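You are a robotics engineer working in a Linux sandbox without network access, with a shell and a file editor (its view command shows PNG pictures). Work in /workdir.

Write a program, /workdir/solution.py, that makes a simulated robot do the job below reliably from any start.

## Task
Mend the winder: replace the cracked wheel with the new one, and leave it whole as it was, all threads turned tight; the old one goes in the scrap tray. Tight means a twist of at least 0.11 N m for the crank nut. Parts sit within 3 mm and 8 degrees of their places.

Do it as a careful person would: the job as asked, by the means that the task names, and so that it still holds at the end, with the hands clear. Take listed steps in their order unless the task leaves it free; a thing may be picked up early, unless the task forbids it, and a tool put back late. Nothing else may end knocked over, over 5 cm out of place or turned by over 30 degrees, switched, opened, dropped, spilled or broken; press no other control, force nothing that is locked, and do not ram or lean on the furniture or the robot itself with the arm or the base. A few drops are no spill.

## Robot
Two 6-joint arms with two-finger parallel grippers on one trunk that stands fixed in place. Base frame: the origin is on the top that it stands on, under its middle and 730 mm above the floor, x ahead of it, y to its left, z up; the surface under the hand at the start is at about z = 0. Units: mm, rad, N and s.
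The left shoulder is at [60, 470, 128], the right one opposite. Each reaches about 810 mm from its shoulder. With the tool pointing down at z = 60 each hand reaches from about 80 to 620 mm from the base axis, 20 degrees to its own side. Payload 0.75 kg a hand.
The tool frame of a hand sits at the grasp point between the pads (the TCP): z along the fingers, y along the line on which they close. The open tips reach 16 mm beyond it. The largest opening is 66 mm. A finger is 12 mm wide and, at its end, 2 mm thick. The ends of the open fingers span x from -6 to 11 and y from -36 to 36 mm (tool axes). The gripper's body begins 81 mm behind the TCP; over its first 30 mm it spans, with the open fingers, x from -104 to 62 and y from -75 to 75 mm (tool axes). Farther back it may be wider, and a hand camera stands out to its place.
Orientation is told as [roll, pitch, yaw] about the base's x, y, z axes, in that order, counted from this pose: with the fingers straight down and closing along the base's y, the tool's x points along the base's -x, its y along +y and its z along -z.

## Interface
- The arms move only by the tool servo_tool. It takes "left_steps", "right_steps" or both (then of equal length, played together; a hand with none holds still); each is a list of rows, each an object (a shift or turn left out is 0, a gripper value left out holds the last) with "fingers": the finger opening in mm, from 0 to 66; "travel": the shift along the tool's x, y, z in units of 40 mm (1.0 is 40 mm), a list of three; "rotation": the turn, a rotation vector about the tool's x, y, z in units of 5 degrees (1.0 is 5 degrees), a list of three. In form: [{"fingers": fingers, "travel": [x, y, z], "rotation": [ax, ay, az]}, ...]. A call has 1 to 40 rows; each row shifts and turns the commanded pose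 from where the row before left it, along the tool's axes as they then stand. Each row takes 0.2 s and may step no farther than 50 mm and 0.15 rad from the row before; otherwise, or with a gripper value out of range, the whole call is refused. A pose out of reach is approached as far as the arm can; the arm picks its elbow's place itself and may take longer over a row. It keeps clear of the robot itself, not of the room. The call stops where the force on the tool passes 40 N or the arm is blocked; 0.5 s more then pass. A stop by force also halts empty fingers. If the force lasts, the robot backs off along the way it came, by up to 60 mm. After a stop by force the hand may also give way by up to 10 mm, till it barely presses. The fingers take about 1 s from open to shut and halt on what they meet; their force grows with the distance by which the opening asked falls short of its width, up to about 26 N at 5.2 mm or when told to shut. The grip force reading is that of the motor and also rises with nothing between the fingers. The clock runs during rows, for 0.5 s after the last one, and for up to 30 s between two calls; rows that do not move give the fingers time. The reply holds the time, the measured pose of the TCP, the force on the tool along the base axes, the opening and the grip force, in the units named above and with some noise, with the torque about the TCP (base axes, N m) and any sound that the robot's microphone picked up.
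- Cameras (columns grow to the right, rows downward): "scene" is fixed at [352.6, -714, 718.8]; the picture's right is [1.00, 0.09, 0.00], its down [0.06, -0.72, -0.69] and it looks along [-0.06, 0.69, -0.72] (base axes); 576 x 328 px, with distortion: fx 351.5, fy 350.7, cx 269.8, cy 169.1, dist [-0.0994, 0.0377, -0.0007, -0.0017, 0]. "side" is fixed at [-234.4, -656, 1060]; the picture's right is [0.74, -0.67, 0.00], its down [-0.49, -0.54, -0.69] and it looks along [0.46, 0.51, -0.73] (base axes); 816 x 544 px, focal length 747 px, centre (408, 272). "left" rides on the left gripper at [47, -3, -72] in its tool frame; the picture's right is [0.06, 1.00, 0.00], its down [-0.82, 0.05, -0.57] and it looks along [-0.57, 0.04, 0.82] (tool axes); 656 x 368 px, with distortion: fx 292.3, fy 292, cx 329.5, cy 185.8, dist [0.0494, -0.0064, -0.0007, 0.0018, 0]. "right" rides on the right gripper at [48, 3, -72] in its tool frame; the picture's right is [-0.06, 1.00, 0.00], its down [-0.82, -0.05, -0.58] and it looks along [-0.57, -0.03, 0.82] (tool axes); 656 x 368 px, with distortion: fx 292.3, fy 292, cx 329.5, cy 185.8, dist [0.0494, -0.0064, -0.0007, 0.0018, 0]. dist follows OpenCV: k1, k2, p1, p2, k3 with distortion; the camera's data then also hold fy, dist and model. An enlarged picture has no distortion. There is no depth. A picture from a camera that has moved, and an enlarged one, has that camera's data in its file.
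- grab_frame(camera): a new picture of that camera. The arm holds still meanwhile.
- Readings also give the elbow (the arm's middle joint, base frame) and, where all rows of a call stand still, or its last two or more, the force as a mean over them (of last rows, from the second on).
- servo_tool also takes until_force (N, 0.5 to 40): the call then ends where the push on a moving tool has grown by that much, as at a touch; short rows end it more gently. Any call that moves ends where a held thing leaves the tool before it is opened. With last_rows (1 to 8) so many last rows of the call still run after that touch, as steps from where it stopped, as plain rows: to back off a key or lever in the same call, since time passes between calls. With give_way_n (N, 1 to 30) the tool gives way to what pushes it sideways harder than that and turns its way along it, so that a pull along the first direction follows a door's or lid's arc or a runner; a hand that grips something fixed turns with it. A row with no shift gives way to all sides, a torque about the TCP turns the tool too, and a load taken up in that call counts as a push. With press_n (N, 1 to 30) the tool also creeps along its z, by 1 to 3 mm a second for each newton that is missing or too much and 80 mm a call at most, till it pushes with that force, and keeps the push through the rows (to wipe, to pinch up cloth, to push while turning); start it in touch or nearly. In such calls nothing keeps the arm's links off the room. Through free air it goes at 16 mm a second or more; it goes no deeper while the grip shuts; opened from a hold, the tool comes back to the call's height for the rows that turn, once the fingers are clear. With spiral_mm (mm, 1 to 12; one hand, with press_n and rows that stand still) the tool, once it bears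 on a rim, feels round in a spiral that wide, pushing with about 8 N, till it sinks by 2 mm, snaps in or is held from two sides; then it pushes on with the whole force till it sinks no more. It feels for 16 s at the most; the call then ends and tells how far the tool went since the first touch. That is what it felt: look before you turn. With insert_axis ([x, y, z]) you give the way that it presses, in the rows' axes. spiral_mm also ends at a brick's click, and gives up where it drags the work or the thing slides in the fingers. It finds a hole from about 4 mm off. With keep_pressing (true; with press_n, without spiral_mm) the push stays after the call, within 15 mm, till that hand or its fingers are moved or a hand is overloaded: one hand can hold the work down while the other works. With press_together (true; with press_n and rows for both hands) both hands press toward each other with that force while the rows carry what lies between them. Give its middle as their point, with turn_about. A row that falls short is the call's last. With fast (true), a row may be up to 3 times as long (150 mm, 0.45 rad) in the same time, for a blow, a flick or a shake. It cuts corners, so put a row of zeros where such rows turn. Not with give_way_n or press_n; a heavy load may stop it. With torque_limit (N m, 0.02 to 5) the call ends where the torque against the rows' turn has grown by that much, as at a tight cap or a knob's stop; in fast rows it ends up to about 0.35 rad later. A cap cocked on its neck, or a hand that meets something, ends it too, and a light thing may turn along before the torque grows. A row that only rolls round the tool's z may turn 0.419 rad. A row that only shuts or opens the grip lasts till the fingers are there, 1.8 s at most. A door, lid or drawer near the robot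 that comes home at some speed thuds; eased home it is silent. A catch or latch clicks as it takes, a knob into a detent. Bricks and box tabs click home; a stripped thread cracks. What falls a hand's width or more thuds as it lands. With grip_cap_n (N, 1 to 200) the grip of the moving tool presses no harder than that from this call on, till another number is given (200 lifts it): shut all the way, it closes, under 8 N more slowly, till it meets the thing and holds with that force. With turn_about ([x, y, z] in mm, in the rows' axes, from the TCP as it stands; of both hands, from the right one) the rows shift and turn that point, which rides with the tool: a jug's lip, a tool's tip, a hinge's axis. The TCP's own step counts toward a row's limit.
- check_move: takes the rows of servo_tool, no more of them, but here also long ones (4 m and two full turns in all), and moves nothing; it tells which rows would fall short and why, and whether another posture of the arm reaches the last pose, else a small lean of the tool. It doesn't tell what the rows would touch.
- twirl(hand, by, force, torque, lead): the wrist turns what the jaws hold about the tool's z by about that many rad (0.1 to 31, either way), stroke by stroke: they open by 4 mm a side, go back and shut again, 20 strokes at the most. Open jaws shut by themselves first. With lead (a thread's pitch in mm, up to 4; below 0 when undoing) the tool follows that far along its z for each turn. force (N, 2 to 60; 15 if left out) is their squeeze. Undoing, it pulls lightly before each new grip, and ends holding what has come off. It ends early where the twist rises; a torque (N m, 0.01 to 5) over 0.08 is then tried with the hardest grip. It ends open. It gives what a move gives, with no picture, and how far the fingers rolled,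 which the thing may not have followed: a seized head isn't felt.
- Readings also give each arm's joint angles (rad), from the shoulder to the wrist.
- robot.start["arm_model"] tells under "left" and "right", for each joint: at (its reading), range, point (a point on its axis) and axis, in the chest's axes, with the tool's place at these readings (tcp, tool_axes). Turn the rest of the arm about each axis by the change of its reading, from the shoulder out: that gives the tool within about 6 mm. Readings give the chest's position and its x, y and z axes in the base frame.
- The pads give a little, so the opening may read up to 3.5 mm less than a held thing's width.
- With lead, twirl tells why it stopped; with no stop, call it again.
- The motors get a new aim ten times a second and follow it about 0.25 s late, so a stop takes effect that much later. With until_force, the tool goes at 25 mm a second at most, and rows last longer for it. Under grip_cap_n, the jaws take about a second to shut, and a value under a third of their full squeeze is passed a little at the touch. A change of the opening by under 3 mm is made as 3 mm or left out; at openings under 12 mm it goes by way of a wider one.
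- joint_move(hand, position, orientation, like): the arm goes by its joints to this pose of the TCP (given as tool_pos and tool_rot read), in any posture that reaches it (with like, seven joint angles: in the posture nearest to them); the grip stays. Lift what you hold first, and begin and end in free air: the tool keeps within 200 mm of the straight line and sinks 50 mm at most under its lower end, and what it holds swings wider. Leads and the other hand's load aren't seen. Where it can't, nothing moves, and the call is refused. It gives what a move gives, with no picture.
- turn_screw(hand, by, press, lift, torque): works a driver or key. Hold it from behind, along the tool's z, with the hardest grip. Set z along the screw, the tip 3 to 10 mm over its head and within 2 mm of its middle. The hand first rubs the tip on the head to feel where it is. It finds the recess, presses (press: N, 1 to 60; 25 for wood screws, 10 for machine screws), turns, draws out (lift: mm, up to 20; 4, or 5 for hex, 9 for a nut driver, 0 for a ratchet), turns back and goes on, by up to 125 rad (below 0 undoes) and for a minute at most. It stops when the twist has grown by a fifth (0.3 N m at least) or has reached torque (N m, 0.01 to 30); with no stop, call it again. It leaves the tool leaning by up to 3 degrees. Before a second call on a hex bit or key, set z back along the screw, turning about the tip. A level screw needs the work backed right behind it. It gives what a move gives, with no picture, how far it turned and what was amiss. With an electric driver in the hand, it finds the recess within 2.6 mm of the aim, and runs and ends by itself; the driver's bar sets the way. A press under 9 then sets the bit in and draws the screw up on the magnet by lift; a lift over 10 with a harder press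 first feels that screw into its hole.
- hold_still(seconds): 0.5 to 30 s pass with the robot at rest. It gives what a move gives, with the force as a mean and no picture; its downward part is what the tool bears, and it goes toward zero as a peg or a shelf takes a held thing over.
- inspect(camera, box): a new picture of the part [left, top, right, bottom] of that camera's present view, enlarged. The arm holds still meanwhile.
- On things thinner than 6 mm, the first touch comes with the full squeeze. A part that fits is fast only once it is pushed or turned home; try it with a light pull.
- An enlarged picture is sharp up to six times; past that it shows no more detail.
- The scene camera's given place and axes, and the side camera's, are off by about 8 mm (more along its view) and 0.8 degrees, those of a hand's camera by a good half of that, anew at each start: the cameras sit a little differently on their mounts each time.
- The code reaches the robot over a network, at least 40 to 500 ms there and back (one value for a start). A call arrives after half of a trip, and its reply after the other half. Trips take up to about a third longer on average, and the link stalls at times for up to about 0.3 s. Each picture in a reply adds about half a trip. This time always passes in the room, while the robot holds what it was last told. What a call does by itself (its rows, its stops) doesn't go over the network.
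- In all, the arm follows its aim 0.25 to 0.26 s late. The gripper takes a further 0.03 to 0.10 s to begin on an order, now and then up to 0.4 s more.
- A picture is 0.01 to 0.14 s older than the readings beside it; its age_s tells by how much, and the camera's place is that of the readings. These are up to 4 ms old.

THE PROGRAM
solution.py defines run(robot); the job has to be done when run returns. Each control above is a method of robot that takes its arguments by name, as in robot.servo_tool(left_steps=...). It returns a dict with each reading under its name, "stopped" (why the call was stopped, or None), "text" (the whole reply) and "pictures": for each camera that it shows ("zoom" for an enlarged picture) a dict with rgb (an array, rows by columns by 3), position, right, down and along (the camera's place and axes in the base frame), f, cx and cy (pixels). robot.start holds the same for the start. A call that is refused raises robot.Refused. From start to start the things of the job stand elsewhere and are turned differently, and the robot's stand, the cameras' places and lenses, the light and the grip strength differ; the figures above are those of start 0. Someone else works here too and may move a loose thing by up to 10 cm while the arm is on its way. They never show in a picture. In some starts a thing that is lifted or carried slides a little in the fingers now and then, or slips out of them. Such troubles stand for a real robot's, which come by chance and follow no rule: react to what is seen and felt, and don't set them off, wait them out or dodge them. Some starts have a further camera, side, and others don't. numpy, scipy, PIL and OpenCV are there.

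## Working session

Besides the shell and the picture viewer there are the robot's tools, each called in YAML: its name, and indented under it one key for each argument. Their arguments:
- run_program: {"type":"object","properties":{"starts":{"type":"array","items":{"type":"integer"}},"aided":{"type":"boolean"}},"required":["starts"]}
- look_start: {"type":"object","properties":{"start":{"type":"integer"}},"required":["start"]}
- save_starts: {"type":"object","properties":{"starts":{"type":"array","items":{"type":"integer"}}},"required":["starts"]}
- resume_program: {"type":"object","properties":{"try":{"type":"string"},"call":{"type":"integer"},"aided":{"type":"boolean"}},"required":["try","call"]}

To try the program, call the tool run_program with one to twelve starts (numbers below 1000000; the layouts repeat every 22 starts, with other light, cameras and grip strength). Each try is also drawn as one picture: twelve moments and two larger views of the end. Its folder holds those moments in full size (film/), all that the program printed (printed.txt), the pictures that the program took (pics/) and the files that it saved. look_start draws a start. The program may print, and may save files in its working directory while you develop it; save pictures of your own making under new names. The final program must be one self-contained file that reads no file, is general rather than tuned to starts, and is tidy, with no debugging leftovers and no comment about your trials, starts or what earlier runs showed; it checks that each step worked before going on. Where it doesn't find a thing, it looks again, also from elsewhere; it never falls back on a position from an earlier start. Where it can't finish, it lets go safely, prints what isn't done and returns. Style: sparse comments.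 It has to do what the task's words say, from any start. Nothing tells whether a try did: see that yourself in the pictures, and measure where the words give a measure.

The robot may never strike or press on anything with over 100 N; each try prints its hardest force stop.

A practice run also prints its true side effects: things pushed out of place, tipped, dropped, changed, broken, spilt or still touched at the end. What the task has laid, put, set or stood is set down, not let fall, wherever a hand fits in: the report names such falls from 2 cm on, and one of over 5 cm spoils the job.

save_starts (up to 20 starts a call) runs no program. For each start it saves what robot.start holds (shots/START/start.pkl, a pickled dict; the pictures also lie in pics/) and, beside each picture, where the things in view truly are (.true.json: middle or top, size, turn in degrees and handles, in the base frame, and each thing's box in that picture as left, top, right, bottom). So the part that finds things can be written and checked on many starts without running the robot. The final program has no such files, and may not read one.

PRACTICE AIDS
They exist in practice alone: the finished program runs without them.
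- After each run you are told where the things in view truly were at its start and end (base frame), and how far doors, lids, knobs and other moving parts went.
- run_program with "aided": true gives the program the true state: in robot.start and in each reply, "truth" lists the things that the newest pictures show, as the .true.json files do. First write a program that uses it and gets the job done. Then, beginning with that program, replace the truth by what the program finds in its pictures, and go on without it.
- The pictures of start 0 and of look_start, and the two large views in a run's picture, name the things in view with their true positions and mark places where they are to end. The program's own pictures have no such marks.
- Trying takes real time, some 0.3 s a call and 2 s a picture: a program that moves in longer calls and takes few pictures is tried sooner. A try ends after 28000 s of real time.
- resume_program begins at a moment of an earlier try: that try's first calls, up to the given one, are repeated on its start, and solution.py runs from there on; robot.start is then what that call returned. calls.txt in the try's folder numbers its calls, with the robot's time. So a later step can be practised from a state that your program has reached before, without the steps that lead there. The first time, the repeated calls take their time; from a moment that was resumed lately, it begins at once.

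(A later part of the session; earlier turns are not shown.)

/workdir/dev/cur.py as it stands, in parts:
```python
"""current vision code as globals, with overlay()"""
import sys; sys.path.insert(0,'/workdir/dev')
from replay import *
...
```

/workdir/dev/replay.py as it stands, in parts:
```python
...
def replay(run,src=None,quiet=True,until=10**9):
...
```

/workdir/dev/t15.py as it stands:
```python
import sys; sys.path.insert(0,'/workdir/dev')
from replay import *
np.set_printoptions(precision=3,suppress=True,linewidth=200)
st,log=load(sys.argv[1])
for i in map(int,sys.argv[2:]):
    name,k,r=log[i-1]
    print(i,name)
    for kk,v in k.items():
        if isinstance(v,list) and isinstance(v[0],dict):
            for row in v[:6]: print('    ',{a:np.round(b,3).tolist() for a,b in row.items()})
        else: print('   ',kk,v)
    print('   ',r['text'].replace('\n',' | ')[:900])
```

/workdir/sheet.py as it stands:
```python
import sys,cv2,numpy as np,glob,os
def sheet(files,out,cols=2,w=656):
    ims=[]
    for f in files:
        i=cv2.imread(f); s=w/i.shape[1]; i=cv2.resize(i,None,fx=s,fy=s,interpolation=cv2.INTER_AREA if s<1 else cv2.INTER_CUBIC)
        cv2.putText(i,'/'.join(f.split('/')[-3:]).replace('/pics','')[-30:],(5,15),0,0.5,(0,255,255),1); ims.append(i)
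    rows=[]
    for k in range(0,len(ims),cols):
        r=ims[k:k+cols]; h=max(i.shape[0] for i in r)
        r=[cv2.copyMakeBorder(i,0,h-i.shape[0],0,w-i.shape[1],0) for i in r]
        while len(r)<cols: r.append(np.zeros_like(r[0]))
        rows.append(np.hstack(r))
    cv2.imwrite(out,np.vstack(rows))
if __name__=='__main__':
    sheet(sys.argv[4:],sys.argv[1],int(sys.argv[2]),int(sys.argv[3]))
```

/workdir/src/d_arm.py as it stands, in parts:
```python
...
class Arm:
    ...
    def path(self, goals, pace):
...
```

run_program:
  starts: [105,112,114,111]

```text
start 105: the program ran to its end; ended at 498 s after 301 calls; force stops 0; side effects: none; picture: runs/032_start105/film.png
truly, at the start (base frame, mm): new wheel middle [408.0, 163.0, 27.0], turned -175.0 degrees; crank middle [322.0, 12.0, 84.0], turned 90.0 degrees; crank nut middle [322.0, -10.0, 76.0], turned -90.0 degrees; cracked wheel middle [322.0, -10.0, 49.0], turned -90.0 degrees; scrap tray top [322.0, -310.0, 12.0], turned -90.0 degrees; winder base middle [322.0, -60.0, 87.0], turned -90.0 degrees; parts board middle [322.0, -60.0, 4.0], turned -90.0 degrees; scrap tray middle [322.0, -310.0, 23.0], turned -90.0 degrees; winder leaflet middle [589.0, -60.0, 133.0], turned -90.0 degrees
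truly, at the end (base frame, mm): new wheel middle [318.0, -13.0, 49.0], turned -178.0 degrees; crank middle [317.0, 9.0, 84.0], turned 92.0 degrees; crank nut middle [318.0, -13.0, 76.0], turned 121.0 degrees; cracked wheel middle [324.0, -310.0, 31.0], turned -90.0 degrees; scrap tray top [322.0, -311.0, 12.0], turned -90.0 degrees; scrap tray middle [322.0, -311.0, 23.0], turned -90.0 degrees; winder base middle [319.0, -63.0, 87.0], turned -89.0 degrees; parts board middle [322.0, -61.0, 4.0], turned -90.0 degrees; thread reel middle [227.0, -640.0, 21.0], turned -90.0 degrees
.  0.1] [0.2 0.2 0.8]
[242 421s]     nut [324.4 -13.9  71. ] yaw 0.7 tip [-0.1  0. ] | tool [325.  -12.9  90. ] yaw -160.3 tip [-0.1  0. ]
[243 423s] settled in 1 [-0.  -0.1  0.9] [ 6. -0.  5.]
[243 423s] grip [ 0.   0.2 19.1] yaw -157.9 tip [0.1 0.3]
[247 432s] see nut: n 82 share 0.85 d [0.2 0.3 0. ] [-0. -0. -0.] sd [0.1 0.  0.1] [0.2 0.2 0.8]
[247 432s]     nut [324.5 -13.6  70.2] yaw 0.7 tip [-0.1  0. ] | tool [324.9 -13.8  88.3] yaw -160.4 tip [0.1 0.4]
[248 433s] settled in 1 [0.2 0.3 2.2] [ 7. -3.  1.]
[248 433s] grip [-0.1 -0.2 17.8] yaw -157.7 tip [0.2 0.4]
[252 442s] see nut: n 87 share 0.91 d [-0.7 -0.3 -0. ] [ 0. -0. -0.] sd [0.1 0.  0.1] [0.1 0.1 0.8]
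[252 442s]     nut [323.8 -14.   69.4] yaw 0.7 tip [-0.1  0. ] | tool [324.2 -14.8  86.2] yaw -160.5 tip [0.3 0.8]
[256 447s] settled in 4 [-0.4  0.5  0.8] [ 9. -2.  2.]
[256 447s] grip [ 0.4 -0.4 19.2] yaw -157.7 tip [0.2 0.5]
[258 450s] twist 2.48 0.001 23.2
[259 451s] twist 2.41 -0.047 23.2
[260 452s] twist 2.34 -0.003 23.2
[261 453s] twist 2.27 -0.016 23.2
[262 454s] twist 2.2 -0.006 23.2
[263 455s] twist 2.13 0.008 23.2
[264 456s] twist 2.06 -0.053 23.2
[265 457s] twist 1.84 0.045 23.2
[266 458s] twist 1.63 0.021 23.2
[267 459s] twist 1.4 0.031 23.2
[268 460s] twist 1.18 -0.011 23.2
[269 461s] twist 0.96 -0.002 23.2
[270 462s] twist 0.74 0.019 23.2
[271 463s] twist 0.52 -0.03 23.2
[272 464s] twist 0.3 -0.014 23.2
[273 466s] twist 0.08 0.013 23.2
[274 466s] twist -0.14 -0.016 23.2
[275 468s] twist -0.36 0.047 23.2
[276 469s] twist -0.57 0.098 23.2
[279 471s] twist -0.65 0.109 23.2
[282 474s] twist -0.72 0.142 23.2
[285 477s] twist -0.78 0.177 23.2
[288 480s] twist -0.85 0.176 23.2
[291 482s] twist -0.92 0.358 23.4
[291 482s] friction [0.07 0.08 0.08 0.08 0.06 0.08]
[293 484s] see nut: n 81 share 0.84 d [-0.4 -0.7  0.1] [-0.1  0.1  0. ] sd [0.1 0.1 0.2] [0.2 0.2 0.8]
[293 484s]     nut [323.6 -14.5  68.9] yaw 0.7 tip [-0.  0.] | tool [324.7 -14.2  89.1] yaw 55.5 tip [-0.1  0.5]
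[294 486s] ===== set the crank as it stood
[297 491s] see winder: n 201 share 0.96 d [-1.5 -2.2 -0.2] [ 0.1 -0.1  0.7] sd [0.1 0.1 0.3] [0.1 0.1 0.1]
[297 491s]     winder [324.5 -15.   -0. ] yaw 1.3 tip [-0.  0.] | tool [304.5 -12.3 178.6] yaw 0.8 tip [-0.5 -0.6]
[298 491s] see crank: n 62 share 0.94 d [ 0.7 -0.2 -0.8] [-0.2  0.   1.4] sd [0.2 0.2 0.6] [0.6 0.6 0.3]
[298 491s]     crank [324.6 -15.1  57.3] yaw 2.7 tip [0.  0.2] | tool [304.  -12.1 178.7] yaw 0.8 tip [-0.5 -0.6]
The winder is mended.
[301 498s] cpu 14

start 112: the program ran to its end; ended at 550 s after 292 calls; force stops 0; side effects: none; picture: runs/032_start112/film.png
truly, at the start (base frame, mm): new wheel middle [350.0, 287.0, 27.0], turned -155.0 degrees; crank middle [372.0, 112.0, 84.0], turned 90.0 degrees; crank nut middle [372.0, 90.0, 76.0], turned -90.0 degrees; cracked wheel middle [372.0, 90.0, 49.0], turned -90.0 degrees; scrap tray top [372.0, -210.0, 12.0], turned -90.0 degrees; winder base middle [372.0, 40.0, 87.0], turned -90.0 degrees; parts board middle [372.0, 40.0, 4.0], turned -90.0 degrees; scrap tray middle [372.0, -210.0, 23.0], turned -90.0 degrees; winder leaflet middle [607.0, 77.0, 133.0], turned -90.0 degrees
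truly, at the end (base frame, mm): new wheel middle [372.0, 90.0, 49.0], turned -90.0 degrees; crank middle [372.0, 113.0, 84.0], turned 90.0 degrees; crank nut middle [372.0, 90.0, 76.0], turned -170.0 degrees; cracked wheel middle [376.0, -211.0, 31.0], turned -121.0 degrees; scrap tray top [372.0, -210.0, 12.0], turned -90.0 degrees; scrap tray middle [372.0, -210.0, 23.0], turned -90.0 degrees; thread reel middle [277.0, -540.0, 21.0], turned -90.0 degrees; parts board middle [372.0, 40.0, 4.0], turned -90.0 degrees; winder base middle [372.0, 40.0, 87.0], turned -90.0 degrees
. -0. -0.] sd [0.  0.1 0.1] [0.1 0.1 0.9]
[243 472s]     nut [379.7  88.5  70.9] yaw -0.1 tip [-0.  0.] | tool [380.7  88.2  92.9] yaw 93.0 tip [0. 0.]
[243 472s] settled in 0 [-1.   0.3 -2. ] [ 0. -1.  3.]
[243 472s] grip [ 1.  -0.3 22. ] yaw 93.1 tip [0.1 0. ]
[247 482s] see nut: n 91 share 0.95 d [-0.  -0.2 -0. ] [-0.  0.  0.] sd [0.  0.1 0.1] [0.1 0.1 0.9]
[247 482s]     nut [379.6  88.3  70.1] yaw -0.1 tip [-0.  0.] | tool [380.5  87.5  92.6] yaw 92.9 tip [0.2 0.1]
[248 484s] settled in 1 [-0.8  0.6 -1.3] [0. 1. 3.]
[248 484s] grip [ 0.8 -0.6 21.3] yaw 93.1 tip [-0. -0.]
[251 491s] twist -1.49 -0.035 24.9
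[252 492s] twist -1.57 -0.023 24.9
[253 493s] twist -1.79 -0.055 24.9
[254 494s] twist -2.01 -0.014 24.9
[255 496s] twist -2.23 -0.023 24.9
[256 497s] twist -2.45 0.027 24.9
[257 498s] twist -2.67 -0.03 24.9
[259 502s] see nut: n 90 share 0.94 d [0.1 0.  0.1] [ 0. -0. -0.] sd [0.  0.1 0.1] [0.1 0.1 0.9]
[259 502s]     nut [379.7  88.3  69.4] yaw -0.1 tip [-0.  0.] | tool [381.2  86.8  90.5] yaw 93.2 tip [-0.1  0.1]
[260 504s] settled in 1 [-0.6  0.  -0.6] [-4. -1. -1.]
[260 504s] grip [ 0.6 -0.1 20.6] yaw 93.3 tip [ 0.1 -0.3]
[262 508s] twist 2.43 -0.021 23.1
[263 509s] twist 2.36 0.002 23.1
[264 510s] twist 2.14 0.027 23.1
[265 512s] twist 1.92 -0.012 23.1
[266 513s] twist 1.7 0.007 23.1
[267 514s] twist 1.48 0.004 23.1
[268 515s] twist 1.26 -0.02 23.1
[269 517s] twist 1.03 0.03 23.1
[270 518s] twist 0.82 0.016 23.1
[271 519s] twist 0.6 0.012 23.1
[272 520s] twist 0.37 -0.03 23.1
[273 522s] twist 0.16 0.069 23.1
[274 523s] twist 0.1 0.079 23.1
[275 524s] twist 0.02 0.123 23.1
[278 528s] twist -0.05 0.156 23.1
[279 529s] twist -0.11 0.14 23.1
[282 532s] twist -0.18 0.235 23.1
[282 532s] friction [0.03 0.03 0.07 0.09 0.07 0.09]
[284 534s] see nut: n 89 share 0.93 d [ 0.3 -0.4  0. ] [-0. -0. -0.] sd [0.1 0.1 0.2] [0.2 0.2 0.9]
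[284 534s]     nut [380.   88.   68.9] yaw -0.1 tip [-0.  0.] | tool [380.4  87.4  89.6] yaw -51.1 tip [ 0.1 -0.2]
[285 537s] ===== set the crank as it stood
[288 542s] see winder: n 200 share 0.96 d [ 0.2  0.8 -0.1] [ 0.1 -0.  -0.3] sd [0.1 0.1 0.2] [0.1 0.1 0.1]
[288 542s]     winder [380.   88.4   0. ] yaw -0.3 tip [ 0. -0.] | tool [359.3  87.5 181.3] yaw -0.2 tip [0.  0.3]
[289 542s] see crank: n 65 share 0.89 d [ 0.3 -0.   0. ] [0.  0.1 1.4] sd [0.2 0.2 0.6] [0.5 0.6 0.3]
[289 542s]     crank [380.1  88.4  58. ] yaw 1.1 tip [ 0.1 -0. ] | tool [359.1  87.5 181.3] yaw -0.2 tip [0.1 0.3]
The winder is mended.
[292 549s] cpu 14

start 114: the program ran to its end; ended at 511 s after 305 calls; force stops 0; side effects: none; picture: runs/032_start114/film.png
truly, at the start (base frame, mm): new wheel middle [317.0, 324.0, 27.0], turned 179.0 degrees; crank middle [372.0, 162.0, 84.0], turned 90.0 degrees; crank nut middle [372.0, 140.0, 76.0], turned -90.0 degrees; cracked wheel middle [372.0, 140.0, 49.0], turned -90.0 degrees; scrap tray top [372.0, -160.0, 12.0], turned -90.0 degrees; winder base middle [372.0, 90.0, 87.0], turned -90.0 degrees; parts board middle [372.0, 90.0, 4.0], turned -90.0 degrees; scrap tray middle [372.0, -160.0, 23.0], turned -90.0 degrees; winder leaflet middle [604.0, 120.0, 133.0], turned -88.0 degrees
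truly, at the end (base frame, mm): new wheel middle [371.0, 140.0, 49.0], turned -180.0 degrees; crank middle [370.0, 163.0, 84.0], turned 90.0 degrees; crank nut middle [371.0, 140.0, 76.0], turned -162.0 degrees; cracked wheel middle [375.0, -165.0, 31.0], turned -119.0 degrees; scrap tray top [372.0, -160.0, 12.0], turned -90.0 degrees; thread reel middle [277.0, -490.0, 21.0], turned -90.0 degrees; scrap tray middle [372.0, -160.0, 23.0], turned -90.0 degrees; parts board middle [372.0, 90.0, 4.0], turned -90.0 degrees; winder base middle [371.0, 90.0, 87.0], turned -90.0 degrees
 85 share 0.89 d [ 0.1 -0.2 -0. ] [-0. -0. -0.] sd [0.1 0.1 0.1] [0.1 0.1 0.9]
[242 433s]     nut [361.3 134.9  70.1] yaw -1.0 tip [-0.  0.] | tool [362.7 134.3  91.1] yaw 96.7 tip [ 0.4 -0.3]
[243 434s] settled in 1 [-0.2 -0.1 -1. ] [-10. -12.   4.]
[243 434s] grip [ 0.3 -0.1 21. ] yaw 96.0 tip [ 0.7 -0.6]
[246 440s] twist -1.46 0.028 23.2
[247 442s] twist -1.52 0.019 23.2
[248 443s] twist -1.75 0.028 23.2
[249 444s] twist -1.97 0.018 23.2
[250 445s] twist -2.19 -0.013 23.2
[251 446s] twist -2.41 0.04 23.2
[252 447s] twist -2.63 -0.021 23.1
[254 451s] see nut: n 84 share 0.88 d [0.2 0.1 0.1] [-0. -0. -0.] sd [0.  0.1 0.1] [0.1 0.1 0.9]
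[254 451s]     nut [361.5 135.   69.3] yaw -1.0 tip [-0.  0.] | tool [362.1 134.7  90.9] yaw 96.7 tip [ 0.7 -0.6]
[257 455s] settled in 3 [-0.4  0.2  0.2] [-5. -7.  0.]
[257 455s] grip [ 0.5 -0.3 19.8] yaw 96.2 tip [ 0.4 -0.3]
[259 458s] twist 2.4 -0.018 24.9
[260 459s] twist 2.33 0.023 24.9
[261 460s] twist 2.1 0.016 24.9
[262 461s] twist 1.9 0.029 24.9
[263 462s] twist 1.67 0.058 24.9
[264 463s] twist 1.45 0.002 24.9
[265 464s] twist 1.23 0.037 24.9
[266 465s] twist 1.01 -0.003 24.9
[267 466s] twist 0.79 0.028 24.9
[268 468s] twist 0.57 0.004 24.9
[269 469s] twist 0.35 0.045 24.9
[270 470s] twist 0.13 0.018 24.9
[271 471s] twist -0.09 0.073 24.9
[272 472s] twist -0.16 0.075 24.9
[273 473s] twist -0.23 0.136 24.9
[276 476s] twist -0.3 0.142 24.9
[279 479s] twist -0.36 0.169 24.9
[282 482s] twist -0.44 0.163 24.9
[285 485s] twist -0.5 0.17 24.8
[286 486s] twist -0.58 0.069 24.8
[287 487s] twist -0.65 -0.089 24.3
[288 488s] twist -0.72 -0.052 23.8
[289 489s] twist -0.79 -0.013 23.2
[292 492s] twist -0.85 0.131 23.1
[295 495s] twist -0.93 0.261 23.2
[295 495s] friction [0.04 0.02 0.04 0.09 0.06 0.03]
[297 497s] see nut: n 88 share 0.92 d [ 0.1 -0.2  0.3] [ 0. -0. -0.] sd [0.1 0.1 0.2] [0.2 0.2 0.9]
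[297 497s]     nut [361.6 134.9  68.9] yaw -1.0 tip [-0.  0.] | tool [362.3 135.2  89.1] yaw -46.7 tip [ 0.5 -0.3]
[298 499s] ===== set the crank as it stood
[301 504s] see winder: n 188 share 0.96 d [-0.9  0.2 -0.5] [0.1 0.  0. ] sd [0.1 0.1 0.2] [0.1 0.1 0.1]
[301 504s]     winder [361.  133.8   0. ] yaw -0.9 tip [ 0. -0.] | tool [342.5 133.5 180.3] yaw -1.2 tip [-0.  -0.1]
[302 504s] see crank: n 68 share 0.88 d [ 0.5  0.  -1.1] [-0.3 -0.   1. ] sd [0.2 0.2 0.6] [0.5 0.6 0.3]
[302 504s]     crank [361.2 133.8  57. ] yaw 0.0 tip [0.  0.3] | tool [342.1 133.5 180.4] yaw -1.2 tip [-0.  -0.1]
The winder is mended.
[305 511s] cpu 14

start 111: the program ran to its end; ended at 652 s after 399 calls; force stops 0; side effects: none; picture: runs/032_start111/film.png
truly, at the start (base frame, mm): new wheel middle [294.0, 231.0, 27.0], turned -88.0 degrees; crank middle [272.0, 12.0, 84.0], turned 90.0 degrees; crank nut middle [272.0, -10.0, 76.0], turned -90.0 degrees; cracked wheel middle [272.0, -10.0, 49.0], turned -90.0 degrees; scrap tray top [272.0, -310.0, 12.0], turned -90.0 degrees; winder base middle [272.0, -60.0, 87.0], turned -90.0 degrees; winder leaflet middle [522.0, -65.0, 133.0], turned -88.0 degrees; parts board middle [272.0, -60.0, 4.0], turned -90.0 degrees; scrap tray middle [272.0, -310.0, 23.0], turned -90.0 degrees
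truly, at the end (base frame, mm): new wheel middle [273.0, -11.0, 49.0], turned -90.0 degrees; crank middle [130.0, 328.0, 26.0], turned -116.0 degrees; crank nut middle [132.0, -191.0, 7.0], turned 19.0 degrees; cracked wheel middle [277.0, -311.0, 31.0], turned -87.0 degrees; scrap tray top [272.0, -310.0, 12.0], turned -90.0 degrees; scrap tray middle [272.0, -310.0, 23.0], turned -90.0 degrees; winder base middle [273.0, -61.0, 87.0], turned -90.0 degrees; parts board middle [272.0, -60.0, 4.0], turned -90.0 degrees
 280.56, -111.88, -3.14], [0.31, 268.06, -161.88, 0.17], [0.31, 258.06, -139.38, 0.17]]
[382 626s] see winder: n 107 share 0.49 d [-1.8 -1.   1.7] [ 0.2  0.1 -0.1] sd [0.3 0.3 0.5] [0.2 0.2 0.1]
[384 630s] candidates [[0.45, 283.06, -109.38, -0.0], [0.42, 285.56, -86.88, 0.07], [0.42, 288.06, -131.88, -0.0]]
[384 630s] see winder: n 60 share 0.24 d [-1.  22.6 -0.7] [0.1 0.  0.2] sd [0.2 1.2 0.8] [0.3 0.3 0.2]
[384 630s] candidates [[0.46, 283.06, -109.38, 0.0], [0.42, 288.06, -131.88, 0.0], [0.42, 283.06, -86.88, 0.0]]
[384 630s] see winder: n 60 share 0.24 d [-0.9 22.6 -0.7] [0.1 0.  0. ] sd [0.2 1.2 0.8] [0.3 0.3 0.2]
[386 633s] candidates [[0.46, 265.0, -137.5, 0.21], [0.45, 280.0, -160.0, 0.14], [0.42, 287.5, -137.5, 0.07]]
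[386 633s] see winder: n 33 share 0.12 d [  7.3 -12.8  -1.7] [ 0.2  0.  -3.3] sd [0.7 1.7 1.4] [0.2 0.3 0.3]
[386 633s] candidates [[0.45, 270.0, -140.0, 0.17], [0.44, 275.0, -162.5, 0.17], [0.42, 265.0, -117.5, 0.17]]
[386 633s] see winder: n 33 share 0.12 d [  6.8 -10.   -1.8] [ 0.2  0.  -2.7] sd [1.  2.  1.6] [0.3 0.3 0.5]
[388 636s] candidates [[0.4, 287.5, -112.5, -0.0], [0.39, 320.0, -120.0, -0.28], [0.38, 297.5, -135.0, -0.07]]
[388 636s] see winder: n 53 share 0.22 d [-5.4 19.  -1.1] [0.2 0.1 0.3] sd [0.3 1.3 0.9] [0.2 0.4 0.2]
[388 636s] candidates [[0.4, 287.5, -112.5, 0.0], [0.39, 312.5, -122.5, -0.17], [0.38, 287.5, -135.0, 0.0]]
[388 636s] see winder: n 52 share 0.22 d [-5.3 19.  -1. ] [0.2 0.1 0.1] sd [0.3 1.3 0.9] [0.2 0.4 0.2]
[390 640s] candidates [[0.25, 262.5, 7.5, 0.14], [0.25, 252.5, 40.0, 0.21], [0.22, 280.0, 30.0, -0.0]]
[390 640s] candidates [[0.25, 260.0, 2.5, 0.17], [0.25, 255.0, 40.0, 0.17], [0.23, 280.0, 25.0, 0.0]]
[392 642s] candidates [[0.24, 300.0, 5.0, -0.14], [0.23, 312.5, 42.5, -0.21], [0.21, 312.5, -20.0, -0.35]]
[392 642s] candidates [[0.24, 302.5, 5.0, -0.17], [0.23, 307.5, 45.0, -0.17], [0.21, 312.5, -20.0, -0.35]]
[394 645s] candidates [[0.23, 152.5, 317.5, -0.14], [0.23, 130.0, 337.5, -0.14], [0.23, 152.5, 340.0, -0.14]]
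[394 645s] candidates [[0.23, 152.5, 317.5, 0.0], [0.23, 130.0, 337.5, 0.0], [0.23, 152.5, 340.0, 0.0]]
[396 647s] candidates [[0.22, 190.0, 340.0, -0.35], [0.2, 190.0, 317.5, -0.35], [0.2, 290.0, 130.0, -0.07]]
[396 647s] candidates [[0.23, 190.0, 320.0, -1.57], [0.22, 190.0, 342.5, -1.57], [0.2, 280.0, 130.0, 0.0]]
Could not recover: the winder was not found.
Not done: fit the crank; start the nut on its thread; tighten the nut; set the crank as it stood.
[399 652s] cpu 71
```

```bash
cd /workdir && grep -n "Could\|=====" runs/032_start111/printed.txt | cut -c1-150; awk '/===== fit the crank/{f=1} f' runs/032_start111/printed.txt | head -70 | cut -c1-190; for s in 105 112 114; do echo $s; grep "Could\|>" runs/032_start$s/printed.txt | cut -c1-200; done
```

```text
1:[0 0s] ===== find the winder
14:[14 21s] ===== take the nut off
57:[71 127s] ===== take the crank off
73:Could not take the crank off at this go: the crank slipped out of the fingers.
74:[91 161s] ===== get back the part that fell
88:[113 192s] ===== take the cracked wheel off
95:[126 214s] ===== put the cracked wheel in the tray
103:[139 233s] ===== fit the new wheel
131:[170 282s] ===== fit the crank
145:Could not fit the crank at this go: the left hand does not get to its place.
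188:Could not recover: the winder was not found.
189:[227 376s] ===== fit the crank
203:Could not fit the crank at this go: the left hand does not get to its place.
239:[277 459s] ===== fit the crank
253:Could not fit the crank at this go: the left hand does not get to its place.
275:[322 530s] ===== fit the crank
276:Could not fit the crank at this go: the left hand cannot reach [252. -66. 147.].
305:[337 554s] ===== fit the crank
319:Could not fit the crank at this go: the left hand does not get to its place.
360:Could not recover: the winder was not found.
[170 282s] ===== fit the crank
[172 284s] see winder: n 152 share 0.99 d [-0.5  0.9 -0.5] [-0.   0.2 -0.3] sd [0.1 0.1 0.2] [0.2 0.2 0.2]
[172 284s]     winder [280.5  -8.7   0. ] yaw 0.0 tip [0. 0.] | tool [281.2  -7.2 112.2] yaw 90.6 tip [-0.2 -0.2]
[173 284s] boss 0.0 2.9904457222225025
[176 293s] see crank: n 79 share 0.66 d [-1.3 -0.2  0.5] [0.1 0.1 0.2] sd [0.1 0.1 0.4] [0.4 0.4 0.1]
[176 293s]     crank [127.2 269.7   0.1] yaw 160.3 tip [0. 0.] | tool [121.  257.9  72.2] yaw -110.1 tip [-0.2  1. ]
[179 297s] settled in 3 [-0.3 -0.9  0.5] [-1.  1.  1.]
[181 299s] settled in 2 [-0.7  0.6 -0.6] [ 4.  1. -6.]
[181 299s] pick [-0.29  0.81 -0.63 -0.   -0.   -0.01]
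[185 310s] see winder: n 106 share 0.89 d [-0.3  0.  -0.3] [0.  0.1 0. ] sd [0.1 0.2 0.3] [0.2 0.2 0.1]
[185 310s]     winder [280.6  -8.7   0. ] yaw 0.0 tip [0. 0.] | tool [282.3  29.  109.9] yaw 90.0 tip [ 0.3 -0.5]
[186 310s] see held crank: n 56 share 0.57 d [-0.   0.2  0.3] [ 0.3  0.1 -0.4] sd [0.1 0.2 0.4] [0.5 1.  0.1]
[186 310s]     grip [ 0.  10.1 18.2] yaw 90.7 tip [0.3 0.2]
[187 312s] settled in 0 [ 1.7 -0.8 -1.5] [-7. -5. -2.]
Could not fit the crank at this go: the left hand does not get to its place.
[199 330s] see held crank: n 57 share 0.58 d [-0.2  0.2 -0.4] [0.3 1.1 0.2] sd [0.1 0.2 0.4] [0.4 1.  0.1]
[199 330s]     grip [-0.1 10.  18.5] yaw 90.4 tip [-0.7  0.5]
[200 331s] settled in 1 [-0.4  0.3  1.2] [  0.   3. -14.]
[201 333s] set down [126.5 308.4   0.3] yaw -26.2 tip [-0.3  0.6] 12.0
[207 344s] candidates [[0.61, 283.07, -106.23, 0.0], [0.58, 283.07, -83.73, 0.0], [0.54, 283.07, -128.73, 0.0]]
[207 344s] see winder: n 78 share 0.23 d [-0.4 22.2  0.3] [ 0.  -0.   0.2] sd [0.2 0.9 0.6] [0.2 0.3 0.2]
[207 344s] candidates [[0.61, 283.07, -106.23, 0.0], [0.58, 283.07, -83.73, 0.0], [0.54, 283.07, -128.73, 0.0]]
[207 344s] see winder: n 78 share 0.23 d [-0.4 22.3  0.3] [ 0.  -0.   0.2] sd [0.2 0.9 0.6] [0.2 0.3 0.2]
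[209 348s] candidates [[0.66, 283.07, -88.73, 0.0], [0.55, 305.57, -88.73, -0.35], [0.52, 260.57, -88.73, 0.35]]
[209 348s] see winder: n 100 share 0.29 d [-1.  12.8  0.3] [-0.  0.  0.] sd [0.2 1.4 0.7] [0.2 0.3 0.2]
[209 348s] candidates [[0.66, 283.07, -88.73, 0.0], [0.55, 305.57, -88.73, -0.35], [0.52, 260.57, -88.73, 0.35]]
[209 348s] see winder: n 100 share 0.29 d [-1.  12.9  0.3] [-0.   0.   0.1] sd [0.2 1.4 0.7] [0.2 0.3 0.2]
[211 351s] candidates [[0.65, 285.57, -176.23, 0.0], [0.55, 308.07, -178.73, 0.0], [0.53, 263.07, -178.73, 0.07]]
[211 351s] see winder: n 45 share 0.15 d [-2.  13.2  0.4] [-0.   0.   0.6] sd [0.2 1.9 0.7] [0.3 0.4 0.3]
[211 351s] candidates [[0.77, 285.57, -268.73, -3.14], [0.68, 263.07, -268.73, 2.97], [0.66, 283.07, -176.23, 0.0]]
[211 351s] see winder: n 53 share 0.23 d [-4.2 19.1 -2.3] [-0.3  0.   2.6] sd [0.5 1.3 1. ] [0.2 0.4 0.2]
[213 354s] candidates [[0.33, 260.57, -161.23, 0.28], [0.33, 283.07, -161.23, 0.07], [0.33, 255.57, -138.73, 0.28]]
[213 354s] see winder: n 28 share 0.11 d [  4.2 -20.9   2.2] [-0.3  0.  -2.5] sd [1.6 3.  2.1] [0.3 0.3 0.7]
[213 354s] candidates [[0.33, 275.57, -161.23, 0.17], [0.33, 258.07, -138.73, 0.17], [0.32, 253.07, -161.23, 0.35]]
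[213 354s] see winder: n 35 share 0.13 d [  6.2 -10.8   0.1] [-0.  -0.  -2.9] sd [0.7 3.9 2.2] [0.3 0.3 0.4]
[215 358s] candidates [[0.45, 285.57, -108.73, 0.0], [0.42, 288.07, -131.23, 0.0], [0.41, 285.57, -86.23, 0.07]]
[215 358s] see winder: n 60 share 0.24 d [-2.8 21.7 -0.6] [0.1 0.  0.1] sd [0.2 1.2 0.8] [0.3 0.4 0.2]
[215 358s] candidates [[0.45, 285.57, -108.73, 0.0], [0.42, 288.07, -131.23, 0.0], [0.41, 283.07, -86.23, 0.0]]
[215 358s] see winder: n 60 share 0.24 d [-2.8 21.7 -0.6] [0.1 0.  0.2] sd [0.2 1.2 0.8] [0.3 0.4 0.2]
[217 361s] candidates [[0.42, 282.5, -160.0, 0.14], [0.42, 260.0, -147.5, 0.28], [0.4, 255.0, -125.0, 0.28]]
[217 361s] see winder: n 35 share 0.13 d [-5.8  3.4  2. ] [-0.3 -0.   1.8] sd [0.6 2.1 1.3] [0.2 0.3 0.3]
[217 361s] candidates [[0.42, 277.5, -160.0, 0.17], [0.41, 272.5, -137.5, 0.17], [0.4, 250.0, -137.5, 0.35]]
[217 361s] see winder: n 39 share 0.14 d [ -3.  -17.2   3.2] [-0.4 -0.   1.3] sd [0.7 2.  1.4] [0.2 0.3 0.4]
[219 364s] candidates [[0.38, 287.5, -110.0, 0.0], [0.38, 320.0, -120.0, -0.28], [0.37, 287.5, -132.5, 0.0]]
[219 364s] see winder: n 51 share 0.21 d [-4.8 16.6 -0.7] [0.1 0.  0.2] sd [0.3 1.3 0.9] [0.3 0.4 0.2]
[219 364s] candidates [[0.38, 287.5, -110.0, 0.0], [0.37, 312.5, -122.5, -0.17], [0.37, 287.5, -132.5, 0.0]]
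[219 364s] see winder: n 51 share 0.21 d [-4.8 16.6 -0.7] [0.1 0.  0.2] sd [0.3 1.3 0.9] [0.3 0.4 0.2]
[221 368s] candidates [[0.26, 252.5, 40.0, 0.21], [0.25, 262.5, 7.5, 0.14], [0.23, 280.0, 35.0, 0.0]]
[221 368s] see winder: n 42 share 0.15 d [  3.8 -13.4   2.4] [-0.4 -0.1 -4. ] sd [1.1 1.1 1.2] [0.3 0.3 0.5]
[221 368s] candidates [[0.26, 255.0, 42.5, 0.17], [0.25, 260.0, 2.5, 0.17], [0.23, 282.5, 7.5, 0.0]]
[221 368s] see winder: n 46 share 0.17 d [  5.5 -16.8   1.4] [-0.2 -0.2 -3.8] sd [1.1 1.  1.2] [0.3 0.3 0.5]
[223 371s] candidates [[0.23, 302.5, 7.5, -0.14], [0.22, 315.0, 40.0, -0.21], [0.21, 315.0, -20.0, -0.35]]
[223 371s] candidates [[0.23, 305.0, 7.5, -0.17], [0.22, 310.0, 40.0, -0.17], [0.22, 282.5, 7.5, 0.0]]
[225 374s] candidates [[0.23, 155.0, 317.5, -0.14], [0.23, 132.5, 335.0, -0.14], [0.23, 155.0, 340.0, -0.14]]
[225 374s] candidates [[0.23, 155.0, 317.5, 0.0], [0.23, 132.5, 335.0, 0.0], [0.23, 155.0, 340.0, 0.0]]
[227 376s] candidates [[0.22, 190.0, 340.0, -0.35], [0.21, 190.0, 317.5, -0.35], [0.2, 277.5, 130.0, 0.0]]
[227 376s] candidates [[0.24, 190.0, 322.5, -1.57], [0.23, 190.0, 345.0, -1.57], [0.21, 280.0, 130.0, 0.0]]
Could not recover: the winder was not found.
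[227 376s] ===== fit the crank
[229 383s] see winder: n 156 share 0.99 d [ 0.4 -0.1  0. ] [-0.   0.2  0. ] sd [0.1 0.1 0.2] [0.2 0.2 0.2]
[229 383s]     winder [281.9  -8.9   0. ] yaw 0.0 tip [0. 0.] | tool [284.   -8.1 106.7] yaw 89.8 tip [-0.  -0.5]
[230 383s] boss 0.0 2.8569085981909703
[233 389s] see crank: n 79 share 0.66 d [ 1.6  1.  -0.1] [0.1 0.  0.1] sd [0.1 0.1 0.4] [0.3 0.4 0.1]
[233 389s]     crank [128.  308.4  -0. ] yaw -26.1 tip [-0. -0.] | tool [128.6 317.8  69.5] yaw 63.7 tip [-0.1  0.3]
[235 392s] settled in 2 [-0.5  0.8 -0.9] [11.  5. -2.]
[236 393s] settled in 1 [ 0.   0.  -0.9] [7. 3. 0.]
[236 393s] pick [-0.02  0.09 -0.89  0.01  0.    0.  ]
[240 401s] see winder: n 104 share 0.90 d [-0.5  0.5 -0.1] [ 0.   0.1 -0.1] sd [0.1 0.2 0.3] [0.2 0.2 0.1]
[240 401s]     winder [281.4  -8.7   0. ] yaw -0.0 tip [0. 0.] | tool [286.1  30.5 105.5] yaw 90.3 tip [ 0.1 -0.7]
[241 401s] see held crank: n 58 share 0.58 d [ 0.1 -1.   0.5] [ 0.2 -0.4  0.1] sd [0.1 0.1 0.4] [0.4 1.  0.1]
105
112
114
```

View /workdir/runs/032_start111/film.png

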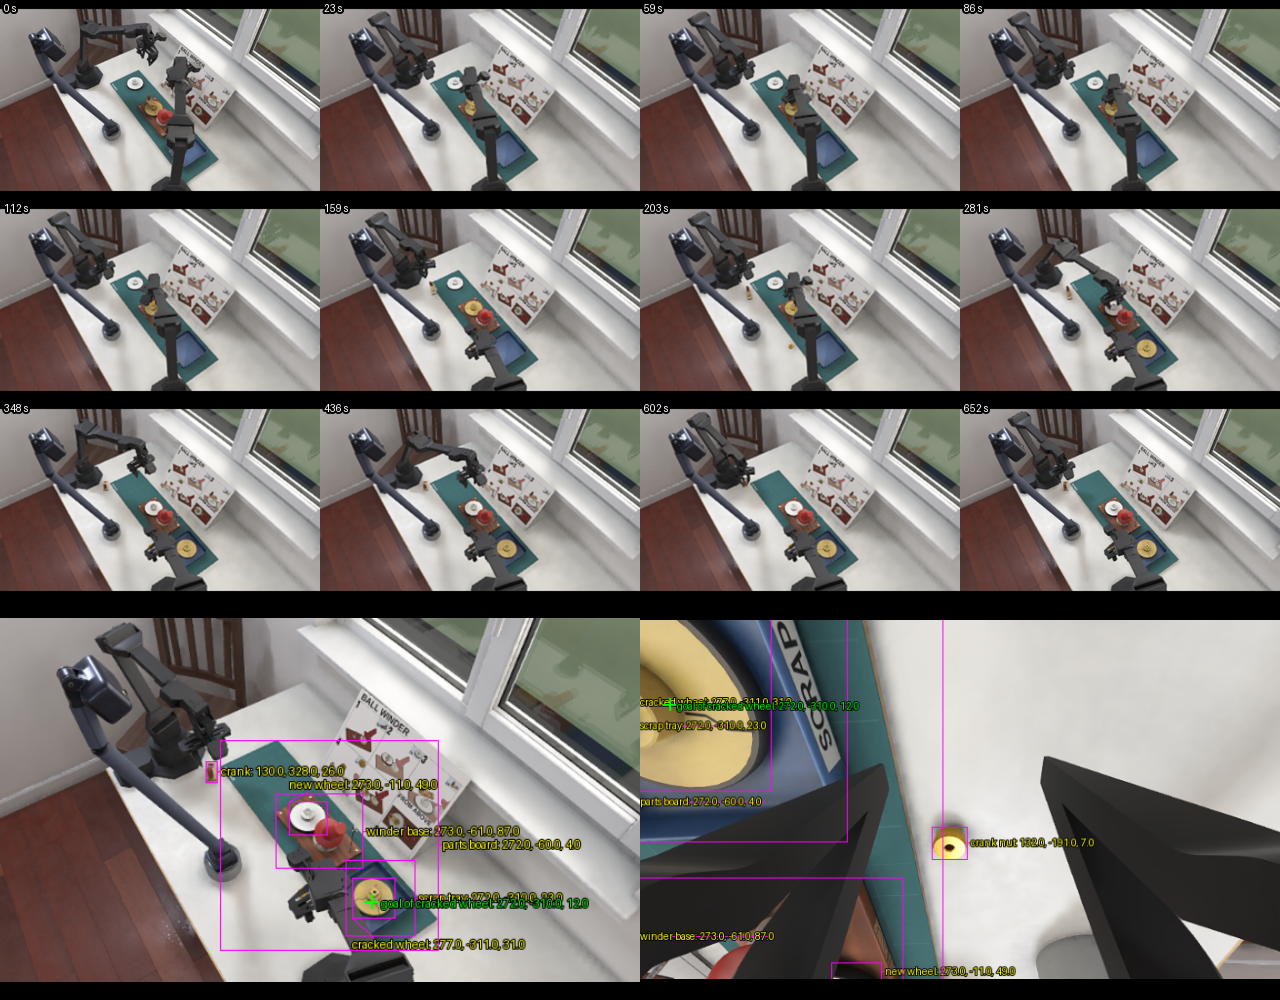

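```bash
cd /workdir && sed -n 57,90p runs/032_start111/printed.txt | cut -c1-190; ls runs/032_start111/ov | sed -n 14,40p | tr '\n' ' '
```

```text
[71 127s] ===== take the crank off
[74 135s] candidates [[1.38, 266.95, -12.77, 0.01], [1.06, 266.95, 9.73, 0.01], [0.99, 266.95, -35.27, 0.01]]
[74 135s] see winder: n 327 share 0.96 d [-13.2   2.8   4.4] [-0.1  1.2 -0.9] sd [0.1 0.2 0.3] [0.2 0.1 0.1]
[74 135s]     winder [281.   -9.3   0. ] yaw 0.2 tip [0. 0.] | tool [292.6  21.8 208. ] yaw -89.0 tip [-0.9  0.2]
[76 139s] see winder: n 181 share 0.96 d [-1.  -0.8 -0.1] [-0.3  0.1 -0.2] sd [0.2 0.1 0.2] [0.1 0.2 0.1]
[76 139s]     winder [280.9  -8.9   0. ] yaw -0.1 tip [0. 0.] | tool [255.8  -9.2 156.3] yaw 0.1 tip [ 0.1 -0.3]
[79 141s] see winder: n 191 share 0.94 d [ 0.1  0.6 -0.2] [0.  0.  0.1] sd [0.1 0.1 0.2] [0.1 0.1 0.1]
[79 141s]     winder [281.   -8.3   0. ] yaw 0.1 tip [0. 0.] | tool [259.6  -9.2 179. ] yaw -0.2 tip [-0.3  0.5]
[80 141s] see crank: n 89 share 0.99 d [0.2 0.5 0.3] [-0.2 -0.2  1.1] sd [0.2 0.1 0.5] [0.5 0.5 0.3]
[80 141s]     crank [281.1  -8.2  58.2] yaw 1.1 tip [-0.2  0.1] | tool [259.4  -9.6 179. ] yaw -0.3 tip [-0.3  0.5]
[83 147s] see crank: n 102 share 0.94 d [-1.1 -0.9  0.3] [-2.6 -0.2 -1.1] sd [0.1 0.2 0.4] [0.4 0.4 0.1]
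[83 147s]     crank [280.2  -9.   58.4] yaw 0.0 tip [-0.5  2.7] | tool [281.4   3.  123.4] yaw 91.0 tip [ 0.1 -0.3]
[84 149s] settled in 1 [-0.2  0.2  1.1] [ 1.  1. -1.]
[86 151s] settled in 2 [-0.3 -0.5  0.9] [-9. -1. -2.]
[86 151s] pick [-0.35 -0.27  0.87 -0.   -0.01 -0.  ]
   [89] servo_tool > stopped in row 17 (left hand): the held thing left the tool; the commanded pose is now the measured one heard: thud | stopped in row 17 (left hand): the held thing left 
Could not take the crank off at this go: the crank slipped out of the fingers.
[91 161s] ===== get back the part that fell
[93 167s] candidates [[1.06, 163.83, 270.29, -0.35], [1.06, 171.33, 292.79, 2.79], [0.76, 178.83, 315.29, 2.79]]
[94 167s] see crank: n 41 share 0.39 d [ 1.  -3.4 -4.5] [ 0.3  0.3 -0.2] sd [0.3 0.5 1. ] [0.4 0.4 0.3]
[95 167s] see crank: n 52 share 0.64 d [0.8 4.5 1.2] [-0.6  0.3  0.2] sd [0.3 0.5 1. ] [2.5 1.9 0.3]
[95 167s]     crank [169.  289.3   7.8] yaw 160.3 tip [-13.9  -0.2] | tool [132.5 328.3 177.6] yaw -90.0 tip [-0.4  0.9]
[98 172s] see crank: n 71 share 0.53 d [0.3 1.4 1.2] [ 0.6 -0.3 -0.1] sd [0.2 0.2 0.6] [0.6 1.2 0.1]
[98 172s]     crank [168.1 288.6   8.3] yaw 160.0 tip [-13.4   0.3] | tool [163.1 277.9  75.5] yaw -109.8 tip [-14.2  -0. ]
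[99 174s] settled in 1 [-0.1  0.5 -2.2] [ 6.  2. -6.]
[105 180s] settled in 6 [-0.1 -0.6  0.5] [-7.  1. -5.]
[105 180s] pick [ 0.52 -0.17  0.49  0.    0.01 -0.  ]
[109 186s] see held crank: n 56 share 0.56 d [-0.   0.9 -0.5] [0.1 0.3 0.2] sd [0.1 0.2 0.4] [0.4 1.  0.1]
[109 186s]     grip [-0.1  9.1 18. ] yaw 90.0 tip [-0.4  0.5]
[110 188s] settled in 1 [-0.5  2.3  0.2] [ 0. -1. -0.]
[111 189s] set down [126.2 269.7  -0.2] yaw 160.1 tip [-0.   0.2] 13.7
[113 192s] ===== take the cracked wheel off
[116 196s] candidates [[0.76, 280.0, -307.5, 0.0], [0.67, 302.5, -307.5, -0.09], [0.67, 280.0, -330.0, 0.0]]
[119 203s] see cracked wheel: n 101 share 0.91 d [ 1.1 -1.4 -0.1] [-0.2 -0.5 -0. ] sd [0.1 0.1 0.2] [0.3 0.3 5.8]
053_nut.jpg 058_nut.jpg 067_held_nut.jpg 074_winder.jpg 076_winder.jpg 079_winder.jpg 080_crank.jpg 083_crank.jpg 094_crank.jpg 095_crank.jpg 098_crank.jpg 109_held_crank.jpg 119_cracked_wheel.jpg 134_held_cracked_wheel.jpg 139_cracked_wheel.jpg 142_new_wheel.jpg 145_new_wheel.jpg 146_new_wheel.jpg 154_winder.jpg 156_held_new_wheel.jpg 170_new_wheel.jpg 172_winder.jpg 176_crank.jpg 185_winder.jpg 186_held_crank.jpg 199_held_crank.jpg 207_winder.jpg 
```

```bash
cd /workdir && R=runs/032_start111; python3 sheet.py pics/a.png 3 640 $R/ov/083_crank.jpg $R/ov/094_crank.jpg $R/ov/095_crank.jpg $R/ov/098_crank.jpg $R/ov/109_held_crank.jpg $R/ov/176_crank.jpg $R/ov/186_held_crank.jpg $R/ov/207_winder.jpg $R/ov/209_winder.jpg; python3 dev/t15.py $R 89 | tail -2 | cut -c1-1200
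```

```text
     {'travel': [-0.472, 0.272, 0.017], 'rotation': [0.048, -0.018, 0.338]}
    clock: 159.2 | left_tool_pos: [131.7, 304.7, 117.5] | left_tool_rot: [-0.009, 0.011, 1.133] | left_force: [1.0, -1.8, -0.1] | left_torque: [-0.04, -0.04, 0.02] | left_finger_gap: 0.0 | left_grasp_force: 23.9 | left_joint angles: [1.157, -0.55, 0.0, 2.452, 0.003, 1.225, 2.288] | left_elbow: [16.9, 567.1, 415.0] | right_tool_pos: [120.6, -299.7, 107.3] | right_tool_rot: [0.03, 0.024, 1.571] | right_force: [1.1, 0.4, -0.5] | right_torque: [0.04, -0.01, 0.0] | right_finger_gap: 38.7 | right_grasp_force: 0.1 | right_joint angles: [1.208, -0.497, 0.0, 2.454, 0.019, 1.218, -0.37] | right_elbow: [28.0, -555.0, 420.0] | left joints allow a turn about the tool's z of: [5.236, -0.698] | chest position: [0.1, 0.2, 128.0] | chest axes: [[1.0, 0.0, 0.0], [0.0, 1.0, 0.0], [0.0, 0.0, 1.0]] | heard: thud | stopped in row 17 (left hand): the held thing left the tool; the commanded pose is now the measured
```

View /workdir/pics/a.png

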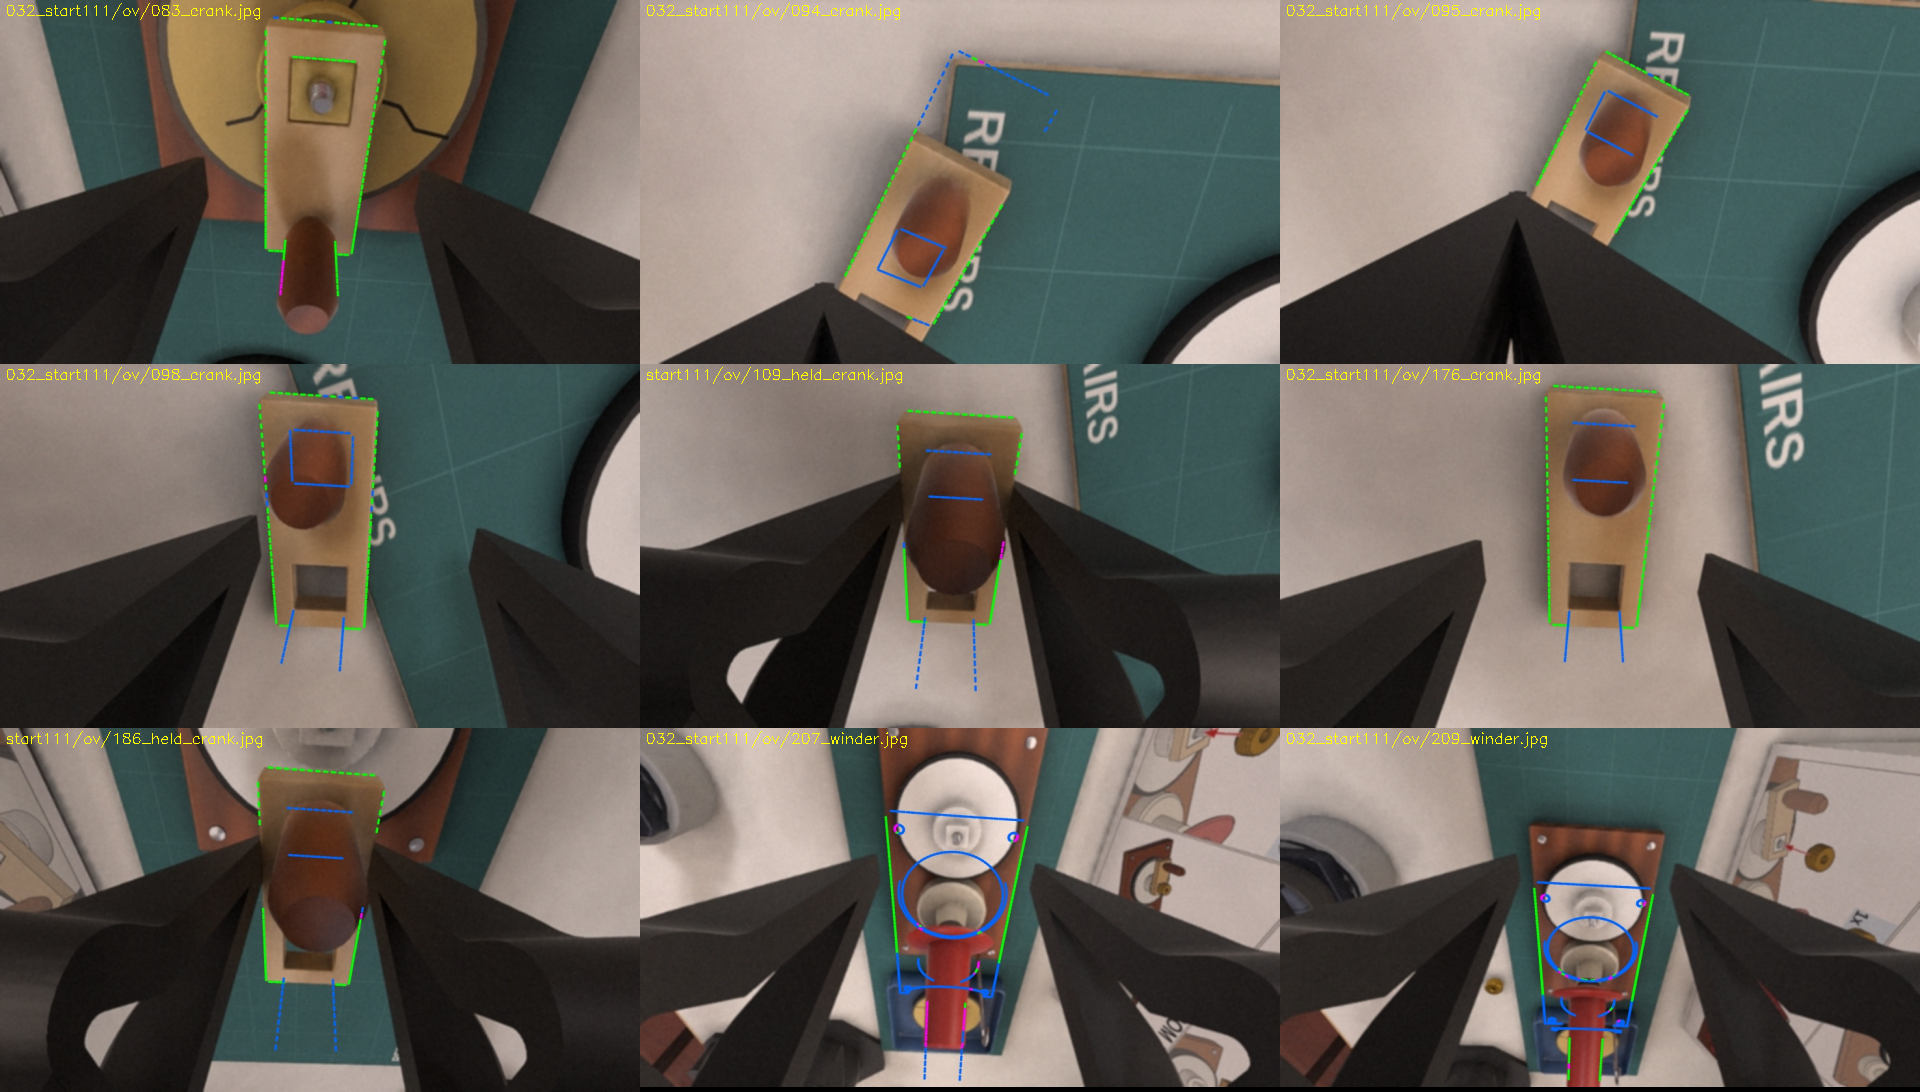

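```bash
cd /workdir && cat dev/cur.py && cat > dev/t25.py <<'EOF'
"""winder pattern on recorded wide views"""
import sys,pickle,os
sys.path.insert(0,'/workdir/dev')
from replay import *
runs=['025_start44','026_start49','028_start64','028_start67','032_start105','032_start111','032_start112','032_start114']
if not os.path.exists('/tmp/wide.pkl'):
    out=[]
    for r in runs:
        g,shots=replay('runs/'+r)
        W=None
        for n,s in sorted(shots.items()):
            v=s['view']
            if v.dist.any() and s['tool'][2,3]>150 and s['poses'].get('winder') is not None:
                out.append((r,n,v.__dict__,s['cam'],s['tool'],s['poses'],s['gap']))
    pickle.dump(out,open('/tmp/wide.pkl','wb'))
EOF
time python3 dev/t25.py; ls -la /tmp/wide.pkl
```

```text
"""current vision code as globals, with overlay()"""
import sys; sys.path.insert(0,'/workdir/dev')
from replay import *
exec(''.join(open('/workdir/src/'+f).read() for f in ('a_geo.py','b_models.py','c_vision.py')))
w=open('/workdir/dev/wrap.py').read(); exec(w[w.index('def overlay'):w.index('def report')]); exec(w[w.index('def p6'):w.index('_fit=')])
np.set_printoptions(precision=2,suppress=True,linewidth=200)
def sheet(ims,cols=3,w=500,out='/workdir/pics/a.png'):
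    ims=[cv2.resize(i,(w,int(i.shape[0]*w/i.shape[1])),interpolation=cv2.INTER_AREA) for i in ims]
    h=max(i.shape[0] for i in ims); ims=[np.pad(i,((0,h-i.shape[0]),(0,0),(0,0))) for i in ims]
    while len(ims)%cols: ims.append(ims[0]*0)
    cv2.imwrite(out,np.vstack([np.hstack(ims[i:i+cols]) for i in range(0,len(ims),cols)]))
def shots_of(run):
    f=f'/tmp/shots_{os.path.basename(run)}.pkl'
    if not os.path.exists(f):
        g,S=replay(run)
        pickle.dump({n:dict(s,view=s['view'].__dict__) for n,s in S.items()},open(f,'wb'))
    S=pickle.load(open(f,'rb'))
    for s in S.values():
        v=View.__new__(View); v.__dict__=s['view']; s['view']=v
    return S
Still running in the background as job /tmp/bash_jobs.1000/f6511f35e7be (pid 5774).
```

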